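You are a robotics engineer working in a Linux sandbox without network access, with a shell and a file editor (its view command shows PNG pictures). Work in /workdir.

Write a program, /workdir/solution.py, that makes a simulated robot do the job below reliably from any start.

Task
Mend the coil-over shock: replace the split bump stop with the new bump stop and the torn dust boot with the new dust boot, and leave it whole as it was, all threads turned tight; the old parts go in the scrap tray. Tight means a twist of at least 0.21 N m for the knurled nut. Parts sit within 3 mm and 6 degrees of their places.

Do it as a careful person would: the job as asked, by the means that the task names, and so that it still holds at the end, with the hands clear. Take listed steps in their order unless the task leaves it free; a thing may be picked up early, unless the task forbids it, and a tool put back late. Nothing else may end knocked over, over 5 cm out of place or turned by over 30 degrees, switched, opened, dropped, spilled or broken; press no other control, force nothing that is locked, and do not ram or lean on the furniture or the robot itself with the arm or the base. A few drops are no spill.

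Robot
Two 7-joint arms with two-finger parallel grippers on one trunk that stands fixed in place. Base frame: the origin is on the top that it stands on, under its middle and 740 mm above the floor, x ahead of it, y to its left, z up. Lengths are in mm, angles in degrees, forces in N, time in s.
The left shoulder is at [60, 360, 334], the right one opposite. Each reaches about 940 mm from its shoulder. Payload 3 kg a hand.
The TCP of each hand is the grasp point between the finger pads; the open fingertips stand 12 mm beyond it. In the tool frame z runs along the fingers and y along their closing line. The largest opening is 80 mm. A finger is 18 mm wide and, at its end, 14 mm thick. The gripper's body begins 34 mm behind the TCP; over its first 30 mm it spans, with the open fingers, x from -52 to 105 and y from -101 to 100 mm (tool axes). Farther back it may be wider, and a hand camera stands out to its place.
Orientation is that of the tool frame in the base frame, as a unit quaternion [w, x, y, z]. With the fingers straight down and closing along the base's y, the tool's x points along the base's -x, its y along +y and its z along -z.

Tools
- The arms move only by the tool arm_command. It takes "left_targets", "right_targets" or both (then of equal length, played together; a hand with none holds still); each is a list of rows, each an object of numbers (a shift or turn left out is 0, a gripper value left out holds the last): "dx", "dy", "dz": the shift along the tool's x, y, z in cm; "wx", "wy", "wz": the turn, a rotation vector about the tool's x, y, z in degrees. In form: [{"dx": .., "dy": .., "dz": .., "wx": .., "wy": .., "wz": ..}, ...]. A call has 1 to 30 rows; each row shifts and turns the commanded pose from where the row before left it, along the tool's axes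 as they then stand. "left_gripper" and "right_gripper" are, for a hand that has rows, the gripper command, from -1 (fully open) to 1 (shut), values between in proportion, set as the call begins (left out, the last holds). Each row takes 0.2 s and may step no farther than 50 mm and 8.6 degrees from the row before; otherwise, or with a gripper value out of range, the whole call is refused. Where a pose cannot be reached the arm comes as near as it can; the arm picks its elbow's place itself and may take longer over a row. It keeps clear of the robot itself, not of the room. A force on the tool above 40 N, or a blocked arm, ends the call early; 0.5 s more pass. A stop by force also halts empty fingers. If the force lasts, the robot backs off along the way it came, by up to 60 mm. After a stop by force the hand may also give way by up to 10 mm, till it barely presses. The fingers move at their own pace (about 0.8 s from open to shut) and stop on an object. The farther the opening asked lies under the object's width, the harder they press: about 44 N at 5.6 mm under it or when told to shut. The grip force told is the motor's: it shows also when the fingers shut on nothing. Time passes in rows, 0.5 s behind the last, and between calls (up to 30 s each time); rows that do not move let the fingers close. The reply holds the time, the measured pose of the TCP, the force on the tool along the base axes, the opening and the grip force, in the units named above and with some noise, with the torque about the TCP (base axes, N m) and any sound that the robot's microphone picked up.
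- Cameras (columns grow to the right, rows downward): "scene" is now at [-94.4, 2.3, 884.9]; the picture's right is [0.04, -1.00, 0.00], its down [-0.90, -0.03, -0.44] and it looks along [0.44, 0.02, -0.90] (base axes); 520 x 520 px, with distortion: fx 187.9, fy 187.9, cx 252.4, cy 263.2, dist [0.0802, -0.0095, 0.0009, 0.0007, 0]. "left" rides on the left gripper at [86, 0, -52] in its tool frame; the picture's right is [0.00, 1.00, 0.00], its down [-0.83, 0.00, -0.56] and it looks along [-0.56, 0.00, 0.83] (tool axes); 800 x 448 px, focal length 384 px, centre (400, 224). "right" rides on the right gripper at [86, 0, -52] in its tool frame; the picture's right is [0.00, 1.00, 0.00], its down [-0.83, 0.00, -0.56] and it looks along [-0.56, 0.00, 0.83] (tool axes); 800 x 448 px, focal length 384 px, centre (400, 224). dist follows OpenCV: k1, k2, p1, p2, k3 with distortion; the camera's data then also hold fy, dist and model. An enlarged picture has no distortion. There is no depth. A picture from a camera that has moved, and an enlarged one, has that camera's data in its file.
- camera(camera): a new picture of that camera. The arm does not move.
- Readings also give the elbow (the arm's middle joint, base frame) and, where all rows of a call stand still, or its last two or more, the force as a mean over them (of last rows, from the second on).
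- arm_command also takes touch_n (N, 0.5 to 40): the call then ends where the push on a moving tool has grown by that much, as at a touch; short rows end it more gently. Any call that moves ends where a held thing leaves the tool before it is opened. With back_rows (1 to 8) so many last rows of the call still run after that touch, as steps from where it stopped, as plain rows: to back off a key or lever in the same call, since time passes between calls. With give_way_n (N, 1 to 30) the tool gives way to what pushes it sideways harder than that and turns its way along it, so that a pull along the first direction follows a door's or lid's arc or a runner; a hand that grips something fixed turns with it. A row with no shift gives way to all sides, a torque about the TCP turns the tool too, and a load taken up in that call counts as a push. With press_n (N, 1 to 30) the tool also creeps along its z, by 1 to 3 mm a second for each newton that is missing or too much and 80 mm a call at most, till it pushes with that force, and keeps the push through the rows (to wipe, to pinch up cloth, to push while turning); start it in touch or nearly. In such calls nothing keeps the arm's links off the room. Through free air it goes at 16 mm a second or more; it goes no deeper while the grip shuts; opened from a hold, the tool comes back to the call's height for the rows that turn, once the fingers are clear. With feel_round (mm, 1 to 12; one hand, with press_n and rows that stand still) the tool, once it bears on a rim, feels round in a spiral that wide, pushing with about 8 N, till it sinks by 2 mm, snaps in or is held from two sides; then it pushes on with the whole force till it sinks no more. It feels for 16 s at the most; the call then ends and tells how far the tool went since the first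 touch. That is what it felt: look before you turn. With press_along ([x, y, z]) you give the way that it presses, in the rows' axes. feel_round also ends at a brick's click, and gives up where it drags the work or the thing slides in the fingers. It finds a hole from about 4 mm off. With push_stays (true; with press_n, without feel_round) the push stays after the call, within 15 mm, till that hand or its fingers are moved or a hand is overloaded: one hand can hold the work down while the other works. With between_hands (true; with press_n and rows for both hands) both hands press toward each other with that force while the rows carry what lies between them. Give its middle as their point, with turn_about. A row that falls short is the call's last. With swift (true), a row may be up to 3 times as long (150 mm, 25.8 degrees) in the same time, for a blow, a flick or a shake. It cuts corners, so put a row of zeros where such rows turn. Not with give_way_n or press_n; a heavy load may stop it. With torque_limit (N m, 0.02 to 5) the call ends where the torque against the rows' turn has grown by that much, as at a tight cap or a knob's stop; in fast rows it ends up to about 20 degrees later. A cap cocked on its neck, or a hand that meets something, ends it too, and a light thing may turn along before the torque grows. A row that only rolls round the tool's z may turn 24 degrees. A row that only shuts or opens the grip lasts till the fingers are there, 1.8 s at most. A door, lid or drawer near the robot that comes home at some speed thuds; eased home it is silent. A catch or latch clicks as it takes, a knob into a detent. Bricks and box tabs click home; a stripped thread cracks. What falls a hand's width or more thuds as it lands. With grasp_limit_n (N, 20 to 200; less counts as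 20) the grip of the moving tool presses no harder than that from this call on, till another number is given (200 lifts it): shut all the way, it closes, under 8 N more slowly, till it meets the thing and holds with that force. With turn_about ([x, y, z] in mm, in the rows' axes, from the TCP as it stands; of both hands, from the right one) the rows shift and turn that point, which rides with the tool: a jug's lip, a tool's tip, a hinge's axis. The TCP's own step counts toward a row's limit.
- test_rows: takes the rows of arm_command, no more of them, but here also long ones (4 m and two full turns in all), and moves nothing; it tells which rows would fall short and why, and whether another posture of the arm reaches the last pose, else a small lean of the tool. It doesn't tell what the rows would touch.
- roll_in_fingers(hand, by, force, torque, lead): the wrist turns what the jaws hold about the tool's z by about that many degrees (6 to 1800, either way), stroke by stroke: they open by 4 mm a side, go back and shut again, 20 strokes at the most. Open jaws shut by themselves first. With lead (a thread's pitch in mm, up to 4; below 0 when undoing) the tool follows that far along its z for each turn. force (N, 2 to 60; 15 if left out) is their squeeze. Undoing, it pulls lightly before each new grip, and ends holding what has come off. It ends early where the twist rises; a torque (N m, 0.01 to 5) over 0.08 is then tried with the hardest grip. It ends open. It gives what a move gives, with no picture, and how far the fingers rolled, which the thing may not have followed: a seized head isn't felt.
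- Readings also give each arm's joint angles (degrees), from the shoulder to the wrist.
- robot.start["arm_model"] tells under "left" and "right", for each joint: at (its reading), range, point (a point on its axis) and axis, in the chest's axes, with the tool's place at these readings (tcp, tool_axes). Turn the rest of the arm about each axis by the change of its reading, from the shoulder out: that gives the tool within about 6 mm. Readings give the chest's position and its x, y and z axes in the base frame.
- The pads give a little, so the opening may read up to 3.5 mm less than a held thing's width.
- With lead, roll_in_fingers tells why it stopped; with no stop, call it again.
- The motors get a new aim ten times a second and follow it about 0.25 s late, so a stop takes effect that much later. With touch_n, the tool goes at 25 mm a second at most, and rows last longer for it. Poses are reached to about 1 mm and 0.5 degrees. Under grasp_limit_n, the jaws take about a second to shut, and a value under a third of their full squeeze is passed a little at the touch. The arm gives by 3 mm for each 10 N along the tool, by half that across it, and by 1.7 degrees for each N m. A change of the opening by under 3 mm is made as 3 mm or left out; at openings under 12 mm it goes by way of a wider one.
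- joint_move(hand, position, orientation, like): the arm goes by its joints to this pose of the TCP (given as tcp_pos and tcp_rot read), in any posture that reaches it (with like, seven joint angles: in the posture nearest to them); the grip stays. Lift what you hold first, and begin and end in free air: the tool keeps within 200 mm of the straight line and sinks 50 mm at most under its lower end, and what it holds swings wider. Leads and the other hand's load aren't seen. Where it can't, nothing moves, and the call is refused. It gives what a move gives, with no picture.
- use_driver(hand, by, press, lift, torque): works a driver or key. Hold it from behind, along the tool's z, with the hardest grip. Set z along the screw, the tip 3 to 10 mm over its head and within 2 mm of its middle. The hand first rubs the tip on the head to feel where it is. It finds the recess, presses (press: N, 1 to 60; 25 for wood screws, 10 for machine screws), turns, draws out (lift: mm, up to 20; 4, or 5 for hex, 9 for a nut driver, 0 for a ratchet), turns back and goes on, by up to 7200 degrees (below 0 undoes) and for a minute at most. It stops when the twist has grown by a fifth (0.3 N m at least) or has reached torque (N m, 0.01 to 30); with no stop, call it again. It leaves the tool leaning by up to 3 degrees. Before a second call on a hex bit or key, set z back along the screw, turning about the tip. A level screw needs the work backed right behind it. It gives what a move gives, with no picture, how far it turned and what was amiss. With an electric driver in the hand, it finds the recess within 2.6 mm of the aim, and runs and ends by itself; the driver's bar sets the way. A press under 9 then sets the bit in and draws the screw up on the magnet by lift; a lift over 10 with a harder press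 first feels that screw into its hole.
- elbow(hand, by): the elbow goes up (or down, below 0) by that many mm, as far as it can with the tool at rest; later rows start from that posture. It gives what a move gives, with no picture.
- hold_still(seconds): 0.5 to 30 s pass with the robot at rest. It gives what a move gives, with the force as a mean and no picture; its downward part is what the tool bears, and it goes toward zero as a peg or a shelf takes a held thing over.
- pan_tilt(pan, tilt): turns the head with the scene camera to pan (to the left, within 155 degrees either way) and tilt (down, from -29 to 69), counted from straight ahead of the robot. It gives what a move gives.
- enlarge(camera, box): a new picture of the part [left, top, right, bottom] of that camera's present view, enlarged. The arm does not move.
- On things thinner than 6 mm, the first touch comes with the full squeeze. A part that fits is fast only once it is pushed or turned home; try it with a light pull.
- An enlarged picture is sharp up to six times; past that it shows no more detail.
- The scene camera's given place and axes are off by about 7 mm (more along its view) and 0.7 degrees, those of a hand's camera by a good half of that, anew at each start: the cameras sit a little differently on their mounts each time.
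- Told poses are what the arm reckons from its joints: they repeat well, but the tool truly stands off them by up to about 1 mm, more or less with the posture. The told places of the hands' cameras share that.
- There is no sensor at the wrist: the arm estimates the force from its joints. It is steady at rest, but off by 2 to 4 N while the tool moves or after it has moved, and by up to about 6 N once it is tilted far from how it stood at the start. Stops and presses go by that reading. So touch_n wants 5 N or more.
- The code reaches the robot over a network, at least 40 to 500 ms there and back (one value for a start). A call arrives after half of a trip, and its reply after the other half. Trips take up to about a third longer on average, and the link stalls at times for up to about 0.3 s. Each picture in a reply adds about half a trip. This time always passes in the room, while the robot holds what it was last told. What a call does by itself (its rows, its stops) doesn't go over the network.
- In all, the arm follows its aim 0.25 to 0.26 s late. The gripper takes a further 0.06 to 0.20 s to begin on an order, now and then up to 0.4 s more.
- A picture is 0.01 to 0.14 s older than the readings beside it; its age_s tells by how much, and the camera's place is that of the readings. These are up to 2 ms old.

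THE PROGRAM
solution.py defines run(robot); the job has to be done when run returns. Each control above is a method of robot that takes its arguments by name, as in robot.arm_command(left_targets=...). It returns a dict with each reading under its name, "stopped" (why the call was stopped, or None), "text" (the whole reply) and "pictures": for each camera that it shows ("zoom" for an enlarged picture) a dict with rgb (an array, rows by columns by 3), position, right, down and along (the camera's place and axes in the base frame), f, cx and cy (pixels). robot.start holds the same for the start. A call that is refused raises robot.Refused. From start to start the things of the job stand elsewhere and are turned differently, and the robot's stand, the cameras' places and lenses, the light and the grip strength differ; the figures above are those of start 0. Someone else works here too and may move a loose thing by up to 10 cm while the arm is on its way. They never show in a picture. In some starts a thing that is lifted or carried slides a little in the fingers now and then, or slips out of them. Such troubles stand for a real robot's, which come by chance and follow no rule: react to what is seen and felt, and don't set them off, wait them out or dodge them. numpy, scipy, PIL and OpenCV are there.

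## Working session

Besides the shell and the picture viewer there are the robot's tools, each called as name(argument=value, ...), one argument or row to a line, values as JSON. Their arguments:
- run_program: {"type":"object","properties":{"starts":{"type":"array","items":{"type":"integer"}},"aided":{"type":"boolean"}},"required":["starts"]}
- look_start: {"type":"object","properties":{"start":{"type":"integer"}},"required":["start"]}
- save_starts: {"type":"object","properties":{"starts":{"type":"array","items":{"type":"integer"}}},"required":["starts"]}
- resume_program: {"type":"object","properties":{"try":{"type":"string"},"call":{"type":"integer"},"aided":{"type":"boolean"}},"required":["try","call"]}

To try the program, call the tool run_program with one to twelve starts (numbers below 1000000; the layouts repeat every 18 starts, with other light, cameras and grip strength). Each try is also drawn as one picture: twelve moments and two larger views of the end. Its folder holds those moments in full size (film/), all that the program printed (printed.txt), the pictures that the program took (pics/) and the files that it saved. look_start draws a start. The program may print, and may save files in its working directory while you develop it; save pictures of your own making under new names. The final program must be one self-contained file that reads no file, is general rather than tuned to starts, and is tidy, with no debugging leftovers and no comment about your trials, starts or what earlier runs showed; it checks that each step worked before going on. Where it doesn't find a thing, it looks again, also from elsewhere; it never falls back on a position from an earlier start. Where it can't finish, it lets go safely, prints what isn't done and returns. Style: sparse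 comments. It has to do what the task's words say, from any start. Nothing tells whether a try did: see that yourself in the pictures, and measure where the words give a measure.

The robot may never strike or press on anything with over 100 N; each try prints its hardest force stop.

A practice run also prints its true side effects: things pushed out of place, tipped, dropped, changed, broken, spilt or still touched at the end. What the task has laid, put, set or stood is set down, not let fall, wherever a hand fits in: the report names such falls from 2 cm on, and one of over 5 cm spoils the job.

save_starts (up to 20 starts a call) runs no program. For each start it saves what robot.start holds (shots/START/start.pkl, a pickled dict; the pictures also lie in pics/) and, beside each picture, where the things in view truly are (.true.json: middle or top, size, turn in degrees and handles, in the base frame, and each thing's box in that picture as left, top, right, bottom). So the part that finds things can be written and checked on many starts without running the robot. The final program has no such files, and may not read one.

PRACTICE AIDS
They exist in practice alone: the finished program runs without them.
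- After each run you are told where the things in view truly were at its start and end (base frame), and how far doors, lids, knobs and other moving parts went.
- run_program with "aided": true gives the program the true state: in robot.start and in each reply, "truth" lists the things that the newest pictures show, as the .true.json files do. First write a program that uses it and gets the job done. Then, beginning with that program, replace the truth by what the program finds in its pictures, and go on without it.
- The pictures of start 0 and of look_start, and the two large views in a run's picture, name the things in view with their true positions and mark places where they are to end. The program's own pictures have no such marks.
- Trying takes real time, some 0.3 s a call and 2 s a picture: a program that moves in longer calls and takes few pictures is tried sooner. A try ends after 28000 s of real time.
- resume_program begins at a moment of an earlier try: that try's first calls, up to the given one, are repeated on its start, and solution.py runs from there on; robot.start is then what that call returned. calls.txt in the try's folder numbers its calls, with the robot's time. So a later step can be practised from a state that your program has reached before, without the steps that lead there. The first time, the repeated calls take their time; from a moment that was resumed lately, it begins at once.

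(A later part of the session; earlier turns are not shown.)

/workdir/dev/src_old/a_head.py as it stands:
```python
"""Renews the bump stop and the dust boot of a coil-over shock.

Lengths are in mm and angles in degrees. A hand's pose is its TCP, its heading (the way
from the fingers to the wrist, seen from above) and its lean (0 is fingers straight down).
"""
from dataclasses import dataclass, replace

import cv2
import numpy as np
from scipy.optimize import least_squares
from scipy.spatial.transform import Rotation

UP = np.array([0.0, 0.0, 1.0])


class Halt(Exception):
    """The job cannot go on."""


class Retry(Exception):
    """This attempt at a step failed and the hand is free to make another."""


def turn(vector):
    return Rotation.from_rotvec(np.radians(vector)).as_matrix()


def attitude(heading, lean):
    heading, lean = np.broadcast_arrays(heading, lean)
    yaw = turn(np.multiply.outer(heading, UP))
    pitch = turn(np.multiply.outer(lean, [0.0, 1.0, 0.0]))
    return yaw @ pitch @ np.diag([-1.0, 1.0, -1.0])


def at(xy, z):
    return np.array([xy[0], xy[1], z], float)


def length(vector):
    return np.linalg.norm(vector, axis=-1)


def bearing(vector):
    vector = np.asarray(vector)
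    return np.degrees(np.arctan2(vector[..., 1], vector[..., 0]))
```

```bash
cd /workdir; ls; ls src dev; wc -l src/*.py; cat src/a_head.py src/b_arm.py src/c_plan.py
```

```text
dev
pics
runs
shots
solution.py
src
start0
dev:
aided_eyes.py
cal.pkl
ds.py
e1.py
e2.py
fake.py
gam.py
harness.py
job0.py
kin.py
lg.py
lib0.py
mk_e.sh
mont.py
slides.py
src_old
t_cal.py
t_find.py
t_hand.py
t_on.py
t_ov.py
t_plan.py
t_plan2.py
t_prof.py
t_prof2.py
t_rod.py
v0.py
vl.py

src:
a_head.py
b_arm.py
c_plan.py
d_parts.py
d_z_models.py
e_view.py
f_bench.py
g_hands.py
h_job.py
   90 src/a_head.py
  152 src/b_arm.py
   77 src/c_plan.py
  127 src/d_parts.py
   80 src/d_z_models.py
  192 src/e_view.py
  174 src/f_bench.py
  163 src/g_hands.py
  432 src/h_job.py
 1487 total
"""Renews the bump stop and the dust boot of a coil-over shock.

Lengths are in mm and angles in degrees. A hand's stance is five numbers: its TCP, its heading
(the way from the fingers to the wrist, seen from above) and its lean (0 is fingers straight down).
"""
from copy import copy
from dataclasses import dataclass, replace
from typing import NamedTuple

import cv2
import numpy as np
from scipy.spatial.transform import Rotation

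UP = np.array([0.0, 0.0, 1.0])


class Halt(Exception):
    """The job cannot go on."""


class Retry(Exception):
    """This attempt at a step failed and the hand is free to make another."""


def turn(vector):
    return Rotation.from_rotvec(np.radians(vector)).as_matrix()


def attitude(heading, lean):
    heading, lean = np.broadcast_arrays(heading, lean)
    yaw = turn(np.multiply.outer(heading, UP))
    pitch = turn(np.multiply.outer(lean, [0.0, 1.0, 0.0]))
    return yaw @ pitch @ np.diag([-1.0, 1.0, -1.0])


def at(xy, z):
    return np.array([xy[0], xy[1], z], float)


def stances(tcps, headings, leans):
    return np.stack(np.broadcast_arrays(*np.moveaxis(tcps, -1, 0), headings, leans), -1).astype(float)


def first(items):
    return items[0]


def length(vector):
    return np.linalg.norm(vector, axis=-1)


def bearing(vector):
    vector = np.asarray(vector)
    return np.degrees(np.arctan2(vector[..., 1], vector[..., 0]))


def wrap(angle):
    return (angle + 180) % 360 - 180


def circle(angles):
    """Outward and forward unit vectors on a level circle."""
    c, s = np.cos(angles), np.sin(angles)
    return np.stack([c, s, 0 * c], -1), np.stack([-s, c, 0 * c], -1)


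def ring(radius, z, count):
    return radius * circle(np.linspace(0, 2 * np.pi, count, endpoint=False))[0] + z * UP


def rectangle(x, y, z):
    return np.array([[x, y, z], [-x, y, z], [-x, -y, z], [x, -y, z]], float)


def lattice(step, *reaches):
    """Shifts up to these reaches along each axis."""
    lines = [step * np.arange(-int(reach / step), int(reach / step) + 1) for reach in reaches]
    return np.stack(np.meshgrid(*lines), -1).reshape(-1, len(reaches))


def solve(misses, values, doubt, weights, spread):
    """Robust least squares that holds each value near zero as far as its doubt asks."""
    slopes = np.stack([misses(values + 0.01 * unit) - misses(values) for unit in np.eye(len(values))], 1) / 0.01
    for _ in range(5):
        now = misses(values)
        weighted = slopes.T * weights / (1 + (now / spread) ** 2) ** 2 / 4
        values = values - np.linalg.solve(weighted @ slopes + np.diag(doubt ** -2), weighted @ now + values / doubt ** 2)
    return values


class Arm:
    """One arm: its kinematics, its commanded pose and its moves."""

    def __init__(self, robot, side):
        self.robot, self.side = robot, side
        self.sign = 1 if side == "left" else -1
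        model, chest = robot.start["arm_model"][side], np.array(robot.start["chest position"])
        self.zero, self.limits = np.array(model["at"]), np.array(model["range"])
        self.pivots, self.axes = np.array(model["point"]) + chest, np.array(model["axis"])
        self.zero_tcp, self.zero_tool = np.array(model["tcp"]) + chest, np.array(model["tool_axes"]).T
        self.shoulder = self.pivots[0, :2]
        self.lens, self.shock = np.zeros(6), None
        self.in_the_way = np.zeros((0, 3))
        self.note(robot.start)
        self.aim, self.aim_tool = self.tcp, self.tool
        self.heading, self.lean = float(bearing(-self.tool[:, 0])), 0.0

    @property
    def stance(self):
        return stances(self.aim, self.heading, self.lean)

    def note(self, reply):
        w, x, y, z = reply[self.side + "_tcp_rot"]
        self.tool = Rotation.from_quat([x, y, z, w]).as_matrix()
        self.tcp = np.array(reply[self.side + "_tcp_pos"], float)
        self.twist = reply[self.side + "_moment"][2]
        self.width = reply[self.side + "_width"]
        self.joints = np.array(reply[self.side + "_joint angles"], float)
        return reply["stopped"] or ""

    def forward(self, joints):
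        rot, shift = np.tile(np.eye(3), (len(joints), 1, 1)), np.zeros((len(joints), 3))
        pivots, axes = [], []
        for i, (pivot, axis) in enumerate(zip(self.pivots, self.axes)):
            pivots.append(rot @ pivot + shift)
            axes.append(rot @ axis)
            rot = rot @ turn(np.outer(joints[:, i] - self.zero[i], axis))
            shift = pivots[-1] - rot @ pivot
        return rot @ self.zero_tcp + shift, rot @ self.zero_tool, np.stack(pivots, 1), np.stack(axes, 1)

    def inverse(self, wanted):
        """Elbow-up joint angles for many stances, and how far each stays from the joint limits."""
        tcps, headings, leans = wanted[:, :3], wanted[:, 3], wanted[:, 4]
        azimuth = bearing(tcps[:, :2] - self.shoulder)
        joints = np.tile([0.0, 20, 0, 115, 0, 80, 0], (len(tcps), 1))
        joints[:, 0], joints[:, 6] = -self.sign * azimuth, self.sign * (headings - azimuth)
        tools, (low, high) = attitude(headings, leans), self.limits.T
        for step in range(22):
            tcp, tool, pivots, axes = self.forward(joints)
            spin = Rotation.from_matrix(tools @ tool.transpose(0, 2, 1)).as_rotvec()
            error = np.hstack([(tcps - tcp) / 300, spin])
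            jac = np.concatenate([np.cross(axes, tcp[:, None] - pivots) / 300, axes], 2).transpose(0, 2, 1)
            ease = -0.3 * ((2 * joints - low - high) / (high - low)) ** 7
            ease[:, 2] -= 0.3 * np.radians(joints[:, 2])
            ease *= step < 17
            rest = error[..., None] - jac @ ease[..., None]
            solved = np.linalg.solve(jac @ jac.transpose(0, 2, 1) + 1e-3 * np.eye(6), rest)
            change = np.degrees((jac.transpose(0, 2, 1) @ solved)[..., 0] + ease)
            change /= np.maximum(1, np.abs(change).max(1, keepdims=True) / 25)
            joints = np.clip(joints + change, low, high)
        spare = np.minimum(joints - low, high - joints).min(1)
        return joints, np.where(length(error) < 0.005, spare, -1)

    def headings(self, xy, step=10):
        """The headings that the wrist can take over a place."""
        return bearing(xy[:2] - self.shoulder) + self.sign * np.arange(-190, 101, step)

    def path(self, start, end, pace, extra_swing=0):
        """Stances from one to another, on an arc about the shoulder."""
        ends = np.array([start, end])
        offsets = ends[:, :2] - self.shoulder
        ends[:, 0], ends[:, 1] = length(offsets), np.radians(bearing(offsets))
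        change = ends[1] - ends[0]
        way = length(change[:3] * [1, ends[:, 0].max(), 1])
        count = int(max(way / pace, (length(change[3:]) + extra_swing) / 8)) + 1
        steps = np.r_[0.5 + np.arange(count), count] if count > 3 else 1 + np.arange(count)
        path = ends[0] + np.outer(steps / count, change)
        path[:, :2] = self.shoulder + path[:, :1] * np.c_[np.cos(path[:, 1]), np.sin(path[:, 1])]
        return path

    def command(self, rows, opening=None, **options):
        if opening is not None:
            options[self.side + "_gripper"] = float(np.clip(1 - opening / 40, -1, 1))
        rows = [{key: float(value) for key, value in row.items()} for row in rows]
        return self.note(self.robot.arm_command(**{self.side + "_targets": rows}, **options))

    def move(self, goal, pace=45, **options):
        """Goes to a stance or to a bare TCP; returns why the arm stopped short, or an empty string."""
        end = np.r_[goal, self.stance[len(goal):]]
        askew = Rotation.from_matrix(self.aim_tool @ attitude(self.heading, self.lean).T).as_rotvec(degrees=True)
        path = self.path(self.stance, end, pace, length(askew))
        tools = turn(np.linspace(askew, 0, len(path) + 1)[1:]) @ attitude(path[:, 3], path[:, 4])
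        rows, tcp, tool = [], self.aim, self.aim_tool
        for next_tcp, next_tool in zip(path[:, :3], tools):
            spin = Rotation.from_matrix(tool.T @ next_tool).as_rotvec(degrees=True)
            rows.append(dict(zip(("dx", "dy", "dz", "wx", "wy", "wz"), np.r_[tool.T @ (next_tcp - tcp) / 10, spin])))
            tcp, tool = next_tcp, next_tool
        for start in range(0, len(rows), 30):
            stopped = self.command(rows[start:start + 30], **options)
            if stopped:
                break
        if stopped:
            nearest = np.argmin(length(path[:, :3] - self.tcp) + 100 * length(tools - self.tool).sum(1))
            self.heading, self.lean = path[nearest, 3:]
            if "row's line" in stopped and length(end[:2] - self.aim[:2]) < 2:
                self.aim, self.aim_tool = at(end, self.tcp[2]), tool
            else:
                self.adopt(1)
        else:
            self.aim, self.aim_tool, self.heading, self.lean = tcp, tool, *end[3:]
            if length(self.tcp - tcp) > 1.5:
                self.note(self.robot.hold_still(seconds=0.5))
            self.adopt(0.35 if length(self.tcp - tcp) < 1.5 else 1)
        return stopped

    def adopt(self, share):
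        """Rows count from the commanded pose, which the arm does not tell: keep it near the measured one."""
        spin = Rotation.from_matrix(self.tool @ self.aim_tool.T).as_rotvec(degrees=True)
        self.aim = self.aim + share * (self.tcp - self.aim)
        self.aim_tool = turn(share * spin) @ self.aim_tool

    def roll(self, angle, lead=0.0, pace=24, **options):
        """Turns the upright hand about the vertical, rising by lead a turn; a positive angle undoes a thread."""
        count = int(abs(angle) / pace) + 1
        stopped = self.command([{"wz": -angle / count, "dz": -lead * angle / count / 3600}] * count, **options)
        if stopped:
            angle = np.sign(angle) * ((np.sign(angle) * (bearing(-self.tool[:, 0]) - self.heading) + 20) % 360 - 20)
        self.heading += angle
        self.aim, self.aim_tool = self.aim + UP * lead * angle / 360, turn(UP * angle) @ self.aim_tool
        if stopped or "press_n" in options:
            self.adopt(1)
        return stopped

    def tug(self):
        """Pulls lightly upward; tells whether the hand rose freely, and goes back if it did not."""
        before = self.tcp[2]
        self.command([{"dz": -0.15}] * 2)
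        if self.tcp[2] - before > 2:
            self.aim = self.aim + 3 * UP
            return True
        self.command([{"dz": 0.3}])
        return False

    def feel_in(self, force):
        """Presses down and feels round till what is held sinks."""
        self.command([{"dx": 0}] * 5, press_n=force, feel_round=2, press_along=(-self.tool[2]).tolist())
        self.adopt(1)

    def grip(self, opening, **options):
        self.command([{"dx": 0}], opening, **options)


@dataclass
class Block:
    """An upright obstacle: a box with rounded edges whose near face may slope back."""
    centre: np.ndarray
    top: float
    half: tuple = (0, 0)
    radius: float = 0
    yaw: float = 0
    slope: float = 0

    def distance(self, points):
        local = (points - at(self.centre, 0)) @ turn(UP * self.yaw)
        x, y, z = np.moveaxis(local, -1, 0)
        front = (self.slope * z - x - self.half[0]) / np.hypot(1, self.slope)
        along, across = np.maximum(front, x - self.half[0]), np.abs(y) - self.half[1]
        side = np.hypot(np.maximum(along, 0), np.maximum(across, 0)) + np.minimum(np.maximum(along, across), 0)
        side, above = side - self.radius, z - self.top
        return np.hypot(np.maximum(side, 0), np.maximum(above, 0)) + np.minimum(np.maximum(side, above), 0)


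ROBOT_BLOCKS = [
    Block(np.array([0, 0]), 75, radius=52),
    Block(np.array([10, 0]), 112, half=(66, 30)),
    Block(np.array([-50, 0]), 900, half=(75, 35)),
    Block(np.array([25, 360]), 420, half=(30, 10), radius=90),
    Block(np.array([25, -360]), 420, half=(30, 10), radius=90),
]


def box_points(*spans):
    """Points on the faces of a box."""
    lines = [np.linspace(a, b, int(abs(b - a) / 17) + 2) for a, b in spans]
    points = np.stack(np.meshgrid(*lines), -1).reshape(-1, 3)
    return points[np.any([np.isin(points[:, i], span) for i, span in enumerate(spans)], 0)]


def finger_points(opening):
    """The corners of the two fingers, in the tool frame."""
    section = (0, 11), (14, 11), (0, -8), (18, -8), (28, -22), (36, -36)
    return np.array([[[x, side * (opening / 2 + y), z] for x in (-9, 9) for y, z in section] for side in (-1, 1)])


PALM = np.vstack([
    box_points((-18, 18), (-101, 101), (-37, -38)), box_points((-29, 29), (-101, 101), (-75, -105)),
    box_points((-52, -28), (-15, 15), (-48, -84)), box_points((76, 113), (-22, 22), (-53, -87)),
    np.linspace((28, 0, -90), (85, 0, -70), 5), ring(50, -105, 12), ring(72, -120, 12), ring(72, -160, 12),
])


def link_points(pivots):
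    """Centres of balls of 65 mm radius that cover an arm from its elbow to its wrist."""
    elbow, wrist, flange = pivots[:, 3], pivots[:, 5], pivots[:, 6]
    return np.stack([elbow + s * (wrist - elbow) for s in np.linspace(0, 1, 6)] + [(wrist + flange) / 2], 1)


def depth(points, lean):
    """How far below the TCP these points of the tool frame reach at a lean."""
    return -(points @ attitude(0, lean)[2]).min()


def clearance(arm, wanted, points, blocks):
    """For each stance, the least room round the hand's points and the wrist; very low where out of reach."""
    joints, spare = arm.inverse(wanted)
    tcps = wanted[:, :3]
    points = tcps[:, None] + np.vstack([points, PALM]) @ attitude(wanted[:, 3], wanted[:, 4]).transpose(0, 2, 1)
    links = link_points(arm.forward(joints)[2])
    room = np.minimum(4 * points[:, -len(PALM):, 2].min(1), links[..., 2].min(1) - 65)
    for block in blocks + ROBOT_BLOCKS:
        near = block.distance(tcps) < 260
        if near.any():
            room[near] = np.minimum(room[near], block.distance(points[near]).min(1))
        room = np.minimum(room, block.distance(links[:, 3:]).min(1) - 65)
    for ball in arm.in_the_way:
        room = np.minimum(room, np.minimum(length(points - ball).min(1), length(links - ball).min(1) - 50) - 110)
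    return np.where(spare > 6, np.minimum(room, 2 * spare), -100)
```

```bash
cd /workdir; cat src/d_parts.py src/d_z_models.py src/e_view.py
```

```text
@dataclass
class Pose:
    """Where a thing's foot is and how it is turned; its own z is its axis."""
    foot: np.ndarray
    frame: np.ndarray

    @classmethod
    def upright(cls, foot, yaw=0.0):
        return cls(np.array(foot, float), turn(UP * yaw))

    @property
    def axis(self):
        return self.frame[:, 2]

    @property
    def tilt(self):
        return np.degrees(np.arccos(np.clip(self.axis[2], -1, 1)))

    @property
    def yaw(self):
        return bearing(self.frame[:, 0])

    def point(self, height):
        return self.foot + height * self.axis

    def outward(self, points):
        return points @ self.frame.T + self.foot

    def inward(self, points):
        return (points - self.foot) @ np.linalg.inv(self.frame).T

    def moved(self, shift, rotation=np.eye(3), about=np.zeros(3)):
        return Pose(rotation @ (self.foot - about) + about + shift, rotation @ self.frame)


class Lathe:
    """A solid of revolution, given by the corners (radius, height) of its section."""
    yaws, spin = (0,), 0.01

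    def __init__(self, *corners):
        self.corners = np.array(corners, float)
        self.section = np.zeros((800, 200), np.uint8)
        cv2.fillPoly(self.section, [np.round(self.corners * 4).astype(np.int32)], 1)
        self.section = cv2.erode(self.section, np.ones((3, 3)))

    def contains(self, points):
        rows = np.clip(np.round(points[..., 2] * 4), 0, 799).astype(int)
        columns = np.minimum(np.round(length(points[..., :2]) * 4), 199).astype(int)
        return (self.section[rows, columns] > 0) & (points[..., 2] > 0)

    def edges(self, eye):
        """Points and tangents of the rims and of the outline as seen from the eye."""
        points, tangents = [], []
        for (r, z), (next_r, next_z) in zip(self.corners, np.roll(self.corners, -1, 0)):
            out, forward = circle(np.linspace(0, 2 * np.pi, int(16 + 1.5 * r) * (r > 0), endpoint=False))
            points.append(r * out + z * UP)
            tangents.append(forward)
            if abs(next_z - z) < 2:
                continue
            flare = (next_r - r) / (next_z - z)
            cosine = (r + flare * (eye[2] - z)) / (length(eye[:2]) + 1e-6)
            if abs(cosine) < 1:
                count = int(abs(next_z - z) / 2)
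                heights = (np.arange(count)[:, None] + 0.5) / count * (next_z - z)
                for out in circle(np.arctan2(eye[1], eye[0]) + np.array([-1, 1]) * np.arccos(cosine))[0]:
                    points.append(r * out + z * UP + heights * (flare * out + UP))
                    tangents.append(np.tile(flare * out + UP, (count, 1)))
        return np.vstack(points), np.vstack(tangents)


class Coil:
    """A right-handed wire helix, given by its height after so many turns."""
    yaws, spin = range(0, 360, 30), 20

    def __init__(self, radius, wire, turns, heights):
        self.radius, self.wire, self.turns, self.heights = radius, wire, turns, heights
        self.corners = np.array([[radius + wire, heights[0] - wire], [radius + wire, heights[-1] + wire]])

    def contains(self, points):
        turns = bearing(points)[..., None] / 360 % 1 + np.arange(self.turns[-1])
        rise = np.abs(points[..., 2:] - np.interp(turns, self.turns, self.heights, right=-99)).min(-1)
        return np.hypot(length(points[..., :2]) - self.radius, rise) < self.wire - 0.4

    def edges(self, eye):
        turns = np.arange(0, self.turns[-1], 0.025)
        out, _ = circle(2 * np.pi * turns)
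        middle = self.radius * out + np.outer(np.interp(turns, self.turns, self.heights), UP)
        tangents = np.gradient(middle, axis=0)
        side = np.cross(tangents, middle - eye)
        side *= self.wire / length(side)[:, None]
        return np.vstack([middle + side, middle - side]), np.vstack([tangents, tangents])


class Frame:
    """Straight edges round closed outlines, with a solid box under them."""

    def __init__(self, *outlines, spacing=4, box=(0, 0, 0)):
        self.box = np.array(box) - 0.5
        points, tangents = [], []
        for outline in map(np.array, outlines):
            for start, end in zip(outline, np.roll(outline, -1, 0)):
                count = max(1, int(length(end - start) / spacing))
                points.append(start + np.outer((np.arange(count) + 0.5) / count, end - start))
                tangents.append(np.tile(end - start, (count, 1)))
        self.points, self.tangents = np.vstack(points), np.vstack(tangents)

    def contains(self, points):
        return (np.abs(points) < self.box).all(-1)

    def edges(self, eye):
        return self.points, self.tangents


class Group:
    """Shapes on one axis, each at its height."""

    def __init__(self, *members, filling):
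        self.members, self.filling = members, filling

    def contains(self, points):
        return np.any([shape.contains(points - z * UP) for shape, z in self.members + ((self.filling, 0),)], 0)

    def edges(self, eye):
        found = [(shape.edges(eye - z * UP), z) for shape, z in self.members]
        return np.vstack([points + z * UP for (points, _), z in found]), np.vstack([tangents for (_, tangents), _ in found])


@dataclass(frozen=True)
class Part:
    """A part of the shock. Seat is where its foot sits on the shock; other heights count from its foot.

    It is gripped at grip with that lean when it stands, and at waist when it does not.
    A force of 0 means that it is too soft to be squeezed.
    """
    name: str
    shape: object
    tint: tuple
    height: float
    radius: float
    seat: float
    grip: float
    waist: float
    width: float
    lean: float
    force: float
    soft: bool = False

    @property
    def size(self):
        return max(self.height, 2 * self.radius)

    @property
    def opening(self):
        return min(80, self.width + 22)

    def skin(self, pose):
        return pose.outward(np.vstack([ring(r, z, 24) for r, z in self.shape.corners]))

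    def middle(self, pose):
        return pose.point(self.height / 2)

    def block(self, pose):
        half = self.height / 2 * length(pose.axis[:2]), 0
        return Block(self.middle(pose), self.skin(pose)[:, 2].max(), half, self.radius, bearing(pose.axis))

    def resting(self, xy, frame, floor):
        """The pose in which it touches the floor with its middle over xy."""
        pose = Pose(at(xy, 0) - frame[:, 2] * self.height / 2, frame)
        return pose.moved(UP * (floor - self.skin(pose)[:, 2].min()))


# Tints are bounds on red/green, green/blue and brightness, against the grey of the bench.
ANY = 0, 99
RED = (1.45, 99), (0.7, 1.2), ANY
BLUE = ANY, (0, 0.72), ANY
PALE = (0.85, 1.15), (0.85, 1.15), (0.6, 99)

NUT = Part("knurled nut", Lathe((5.2, 0), (10.4, 0.6), (10.4, 5), (14.7, 5.5), (14.7, 15.3), (6.15, 16)),
           tint=((0.85, 1.2), (0.8, 1.05), (0, 0.85)),
           height=16, radius=15, seat=180, grip=13.5, waist=10.5, width=30, lean=0, force=25)
CAP = Part("spring top cap", Lathe((5.3, 0), (22.5, 0.5), (22.5, 5), (29, 6), (29, 12), (28, 13), (18, 13.9),
                                   (18, 18), (13.5, 19), (14, 20.8), (5.3, 21)),
           tint=((0.85, 1.3), (0.8, 1.8), ANY),
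           height=21, radius=29, seat=158, grip=18.5, waist=10, width=57.5, lean=0, force=30)
SPRING = Part("coil spring", Coil(26, 2.75, (0, 0.8, 5.7, 6.5), (3, 3.5, 94.5, 95)), tint=RED,
              height=98, radius=29, seat=65, grip=97, waist=86, width=58, lean=0, force=25)
OLD_BOOT = Part("torn dust boot", Lathe((0, 0), (19, 0), (29, 0), (29, 3), (22, 3), (22, 83.5), (20.7, 87), (7.8, 87), (0, 87)),
                tint=((0.9, 1.3), (0.9, 1.15), (0.2, 0.75)),
                height=87, radius=29, seat=62, grip=73, waist=70, width=44, lean=43, force=20)
OLD_STOP = Part("split bump stop", Lathe((7, 0), (14.5, 0), (16, 1.5), (16, 9), (13, 10.5), (15, 12.5), (15, 17),
                                         (11.6, 18.5), (12.9, 20.5), (12, 26), (6.5, 26)),
                tint=((1.15, 1.9), (1.15, 1.9), (0, 0.75)),
                height=26, radius=16, seat=112, grip=17, waist=11, width=32, lean=42, force=20)
NEW_BOOT = replace(OLD_BOOT, name="new dust boot", tint=((0.85, 1.2), (0.8, 1.05), (0, 0.55)), force=0, soft=True)
NEW_STOP = replace(OLD_STOP, name="new bump stop", tint=((1.0, 1.35), (1.55, 99), (0.3, 99)), grip=19, soft=True)

ROD_TIP = 190
PITCH = 1.5
COLUMN = (33, 64), (17, 112), (6, ROD_TIP)  # radius and top of the spring seat, the damper and the rod
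ROD = Lathe((0, 100), (6, 100), (6, 155), (5, 155), (5, ROD_TIP), (0, ROD_TIP))
PLATE = Frame(rectangle(45, 60, 0), rectangle(45, 60, 8), *(rectangle(33, 48, 13)[:, None] + ring(4.2, 0, 12)), box=(45, 60, 8))
WHOLE = Group((PLATE, 0), (CAP.shape, CAP.seat), (NUT.shape, NUT.seat),
              filling=Lathe((0, 8), (22, 8), (22, 50), (33, 50), (33, 66), (30, 66), (30, 160), (0, 160)))
TRAY = Frame(rectangle(87, 77, 35), rectangle(82, 72, 35), spacing=6)
LEAFLET = Frame([(-96, -210, 0), (-96, 210, 0), (57, 210, 265), (57, -210, 265)], spacing=8)


class View:
    """A picture with its camera. The lens is the camera's offset from its told place, in its own axes."""
    EDGE = 0.02

    def __init__(self, picture, lens=np.zeros(6)):
        self.picture, self.rgb = picture, picture["rgb"].astype(np.float32)
        self.f, self.middle = picture["f"], np.array([picture["cx"], picture["cy"]])
        self.told = Pose(np.array(picture["position"]), np.c_[picture["right"], picture["down"], picture["along"]])
        self.correct(lens)
        self.open = np.ones(self.rgb.shape[:2], np.uint8)
        self.open[:3] = self.open[-3:] = self.open[:, :3] = self.open[:, -3:] = 0
        smooth = cv2.GaussianBlur(self.rgb, (0, 0), 0.9)
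        level = 8 * (cv2.GaussianBlur(self.rgb.mean(2), (0, 0), 5)[..., None] + 25)
        across, down = cv2.Sobel(smooth, -1, 1, 0) / level, cv2.Sobel(smooth, -1, 0, 1) / level
        self.sharp = np.dstack([(across * across).mean(2), (across * down).mean(2), (down * down).mean(2)])
        soft = self.sharp / (self.sharp[..., :1] + self.sharp[..., 2:] + self.EDGE ** 2)
        self.soft = cv2.GaussianBlur(soft, (0, 0), 1.0)
        self.busy = self.soft[..., 0] + self.soft[..., 2] > 0.6
        some = smooth[::4, ::4].reshape(-1, 3)
        pale = some[(some.max(1) < 1.35 * some.min(1)) & (some.min(1) > 70)]
        red, green, blue = np.moveaxis((smooth + 4) / (np.median(pale, 0) + 4 if len(pale) else 160), -1, 0)
        self.tones = np.dstack([red / green, green / blue, np.max([red, green, blue], 0)])

    def correct(self, lens):
        self.camera = Pose(self.told.outward(lens[:3]), self.told.frame @ turn(lens[3:]))

    def coarse(self, point, scale):
        """This view, shrunk till a pixel spans so many millimetres at a point."""
        factor = min(1, self.scale(point) / scale)
        rgb, shown = (cv2.resize(image, None, fx=factor, fy=factor, interpolation=cv2.INTER_AREA) for image in (self.rgb, self.open))
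        cx, cy = (self.middle + 0.5) * factor - 0.5
        view = View({**self.picture, "rgb": rgb, "f": self.f * factor, "cx": cx, "cy": cy})
        view.camera, view.open = self.camera, view.open & shown
        return view

    def without(self, solids):
        """This view, blind to whatever these clouds of points cover."""
        view = copy(self)
        view.open = self.open.copy()
        for points in solids:
            view.open[self.hull(points, 3)] = 0
        return view

    def tinted(self, tint):
        low, high = np.transpose(tint)
        return ((self.tones > low) & (self.tones < high)).all(2)

    def likely(self, mask, z, size, count):
        """The places on a level about which a mask is densest."""
        grid = np.stack(np.meshgrid(np.arange(-200, 900, 3.0), np.arange(-750, 750, 3.0), z), -1)[:, :, 0]
        density = self.sample((mask * self.open).astype(np.float32), self.project(grid))
        density = cv2.GaussianBlur(density, (0, 0), size / 8.5)
        places = []
        while len(places) < count and density.max() > 0.04:
            places.append(grid.reshape(-1, 3)[density.argmax()])
            density[length(grid - places[-1]) < size] = 0
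        return places

    def project(self, points):
        local = (points - self.camera.foot) @ self.camera.frame
        return local[..., :2] / np.maximum(local[..., 2:], 1) * self.f + self.middle

    def on_level(self, pixels, z):
        flat = (np.asarray(pixels) - self.middle) / self.f
        rays = np.concatenate([flat, np.ones_like(flat[..., :1])], -1) @ self.camera.frame.T
        return self.camera.foot + rays * (z - self.camera.foot[2]) / np.minimum(rays[..., 2:], -0.02)

    def scale(self, point):
        """Millimetres per pixel at a point."""
        return max((point - self.camera.foot) @ self.camera.axis, 30) / self.f

    def hull(self, points, grow=0):
        mask = np.zeros_like(self.open)
        ahead = points[self.camera.inward(points)[:, 2] > 10]
        if len(ahead):
            cv2.fillConvexPoly(mask, cv2.convexHull(self.project(ahead).round().astype(np.int32)), 1)
        return cv2.dilate(mask, np.ones((2 * grow + 1,) * 2)) > 0

    def sample(self, image, pixels):
        if not pixels.size:
            return np.zeros(pixels.shape[:-1] + image.shape[2:])
        grid = pixels.reshape(-1, pixels.shape[-2], 2).astype(np.float32)
        return cv2.remap(image, grid, None, cv2.INTER_LINEAR).reshape(pixels.shape[:-1] + image.shape[2:])

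    def contrast(self, tensor, pixels, normals):
        """Squared contrast across the expected edges, less that along them."""
        xx, xy, yy = np.moveaxis(self.sample(tensor, pixels), -1, 0)
        x, y = np.moveaxis(normals, -1, 0)
        return np.maximum((xx - yy) * (x * x - y * y) + 4 * xy * x * y, 0)

    def outline(self, shape, pose, others=()):
        """The edge points of a shape that this view can show, and their normals in the picture."""
        points, tangents = shape.edges(pose.inward(self.camera.foot))
        points, tangents = pose.outward(points), tangents @ pose.frame.T
        shown = self.sample(self.open, self.project(points)) > 0
        points, tangents = points[shown], tangents[shown]
        sight = self.camera.foot - points
        sight /= length(sight)[:, None]
        rays = points[:, None] + sight[:, None] * np.geomspace(1, 200, 64)[:, None]
        shown = length(np.cross(sight, tangents)) > 0.3 * length(tangents)
        for solid, place in [(shape, pose), *others]:
            shown &= ~solid.contains(place.inward(rays)).any(1)
        points, tangents = points[shown], tangents[shown]
        ahead = self.project(points + 0.01 * tangents) - self.project(points)
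        return points, ahead[:, ::-1] * [1, -1] / length(ahead)[:, None]

    def match(self, points, normals, reach):
        """For each expected edge point, where the picture has that edge and how surely (0 to 1)."""
        steps = np.arange(-reach - 0.5, reach + 0.6, 0.5)
        pixels = self.project(points)
        power = self.contrast(self.sharp, pixels + steps[:, None, None] * normals, normals)
        power = cv2.GaussianBlur(power.astype(np.float32), (1, 3), 0)
        before, here, after = power[:-2], power[1:-1], power[2:]
        sure = here / (here + self.EDGE ** 2) * (here >= before) * (here > after)
        best = (sure * np.exp(-(steps[1:-1, None] / reach) ** 2)).argmax(0), np.arange(len(points))
        bend = np.minimum(before[best] - 2 * here[best] + after[best], -1e-12)
        offset = steps[1:-1][best[0]] + np.clip(0.25 * (before[best] - after[best]) / bend, -0.25, 0.25)
        return pixels + offset[:, None] * normals, sure[best]

    def search(self, shape, poses, shifts, others=()):
        """The best of these poses under any of these shifts, with the share of its edges that show."""
        best = 0, poses[0]
        for pose in poses:
            points, normals = self.outline(shape, pose, others)
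            if len(points) < 15:
                continue
            some = slice(None, None, len(points) // 200 + 1)
            scores = self.contrast(self.soft, self.project(points[some] + shifts[:, None]), normals[some]).mean(1)
            if scores.max() > best[0]:
                best = scores.max(), pose.moved(shifts[scores.argmax()])
        return best

    def fit(self, shape, pose, doubt, others=()):
        """Refines a pose; doubt tells how far it may shift along and turn about the base axes."""
        start, change, doubt = pose, np.zeros(6), np.array(doubt, float)
        about = pose.point(shape.corners[:, 1].mean()) if hasattr(shape, "corners") else pose.foot
        for reach in 5, 3, 2, 2:
            points, normals = self.outline(shape, pose, others)
            if len(points) < 15:
                return 0, pose
            targets, sure = self.match(points, normals, reach)
            local = pose.inward(points)

            def misses(change):
                pixels = self.project(start.moved(change[:3], turn(change[3:]), about).outward(local))
                return ((pixels - targets) * normals).sum(1)

            change = solve(misses, change, doubt, sure, reach / 3)
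            pose = start.moved(change[:3], turn(change[3:]), about)
        return np.mean(sure * np.exp(-(misses(change) / 1.2) ** 2)), pose

    def spot(self, shape, places, yaws, reach):
        """The best fit of a large thing that stands on the bench near one of these places."""
        best = 0, None
        for place in places:
            coarse = self.coarse(place, 2)
            poses = [Pose.upright(at(place, 0), yaw) for yaw in yaws]
            _, pose = coarse.search(shape, poses, lattice(1.7 * coarse.scale(place), *reach, 0))
            best = max(best, self.fit(shape, pose, (9, 9, 0.5, 0.1, 0.1, 4)), key=first)
        return best

    def shows(self, points):
        """The share of these points that lie in the open part of the picture."""
        return self.sample(self.open, self.project(points)).mean()

    def filled(self, part, pose):
        """How well a part's outline is filled with its tint, from 0 to 1."""
        inside = self.hull(part.skin(pose)) & (self.open > 0)
        return min(1, self.tinted(part.tint)[inside].mean() / 0.4) if inside.any() else 0

    def recognise(self, part, place, floor):
        """The best fit of a loose part near a place: standing, upside down, lying or propped."""
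        best, pixel = (0, None), self.project(place)
        coarse, fine = self.coarse(place, part.size / 65), self.coarse(place, part.size / 170)
        reach = 6 + 0.2 * part.size
        shifts = lattice(1.5 * coarse.scale(place), reach, reach, 0)
        for tilt, trust in (0, 1), (180, 0.9), (93, 0.9), (35, 0.8), (145, 0.8):
            level = tilt in (0, 180)
            if (best[0] > 0.55 and not level) or (tilt > 93 and part.height > 60):
                continue
            middle = self.on_level(pixel, part.middle(part.resting(place, turn([0, tilt, 0]), floor))[2])
            poses = [part.resting(middle, turn(UP * yaw) @ turn([0, tilt, 0]) @ turn(UP * spin), floor)
                     for yaw in ([0] if level else range(0, 360, 12)) for spin in part.shape.yaws[::1 if level else 4]]
            leads = sorted((coarse.search(part.shape, [pose], shifts) for pose in poses), key=first)
            doubt = (4, 4, 0.3, 0.05, 0.05, part.shape.spin) if level else (4, 4, 2, 8, 8, 8)
            for _, pose in leads if level else leads[-4:]:
                score, pose = fine.fit(part.shape, coarse.fit(part.shape, pose, doubt)[1], doubt)
                score *= trust * self.filled(part, pose) * min(1, 2 * self.shows(part.skin(pose)))
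                best = max(best, (score, pose), key=first)
        return best
```

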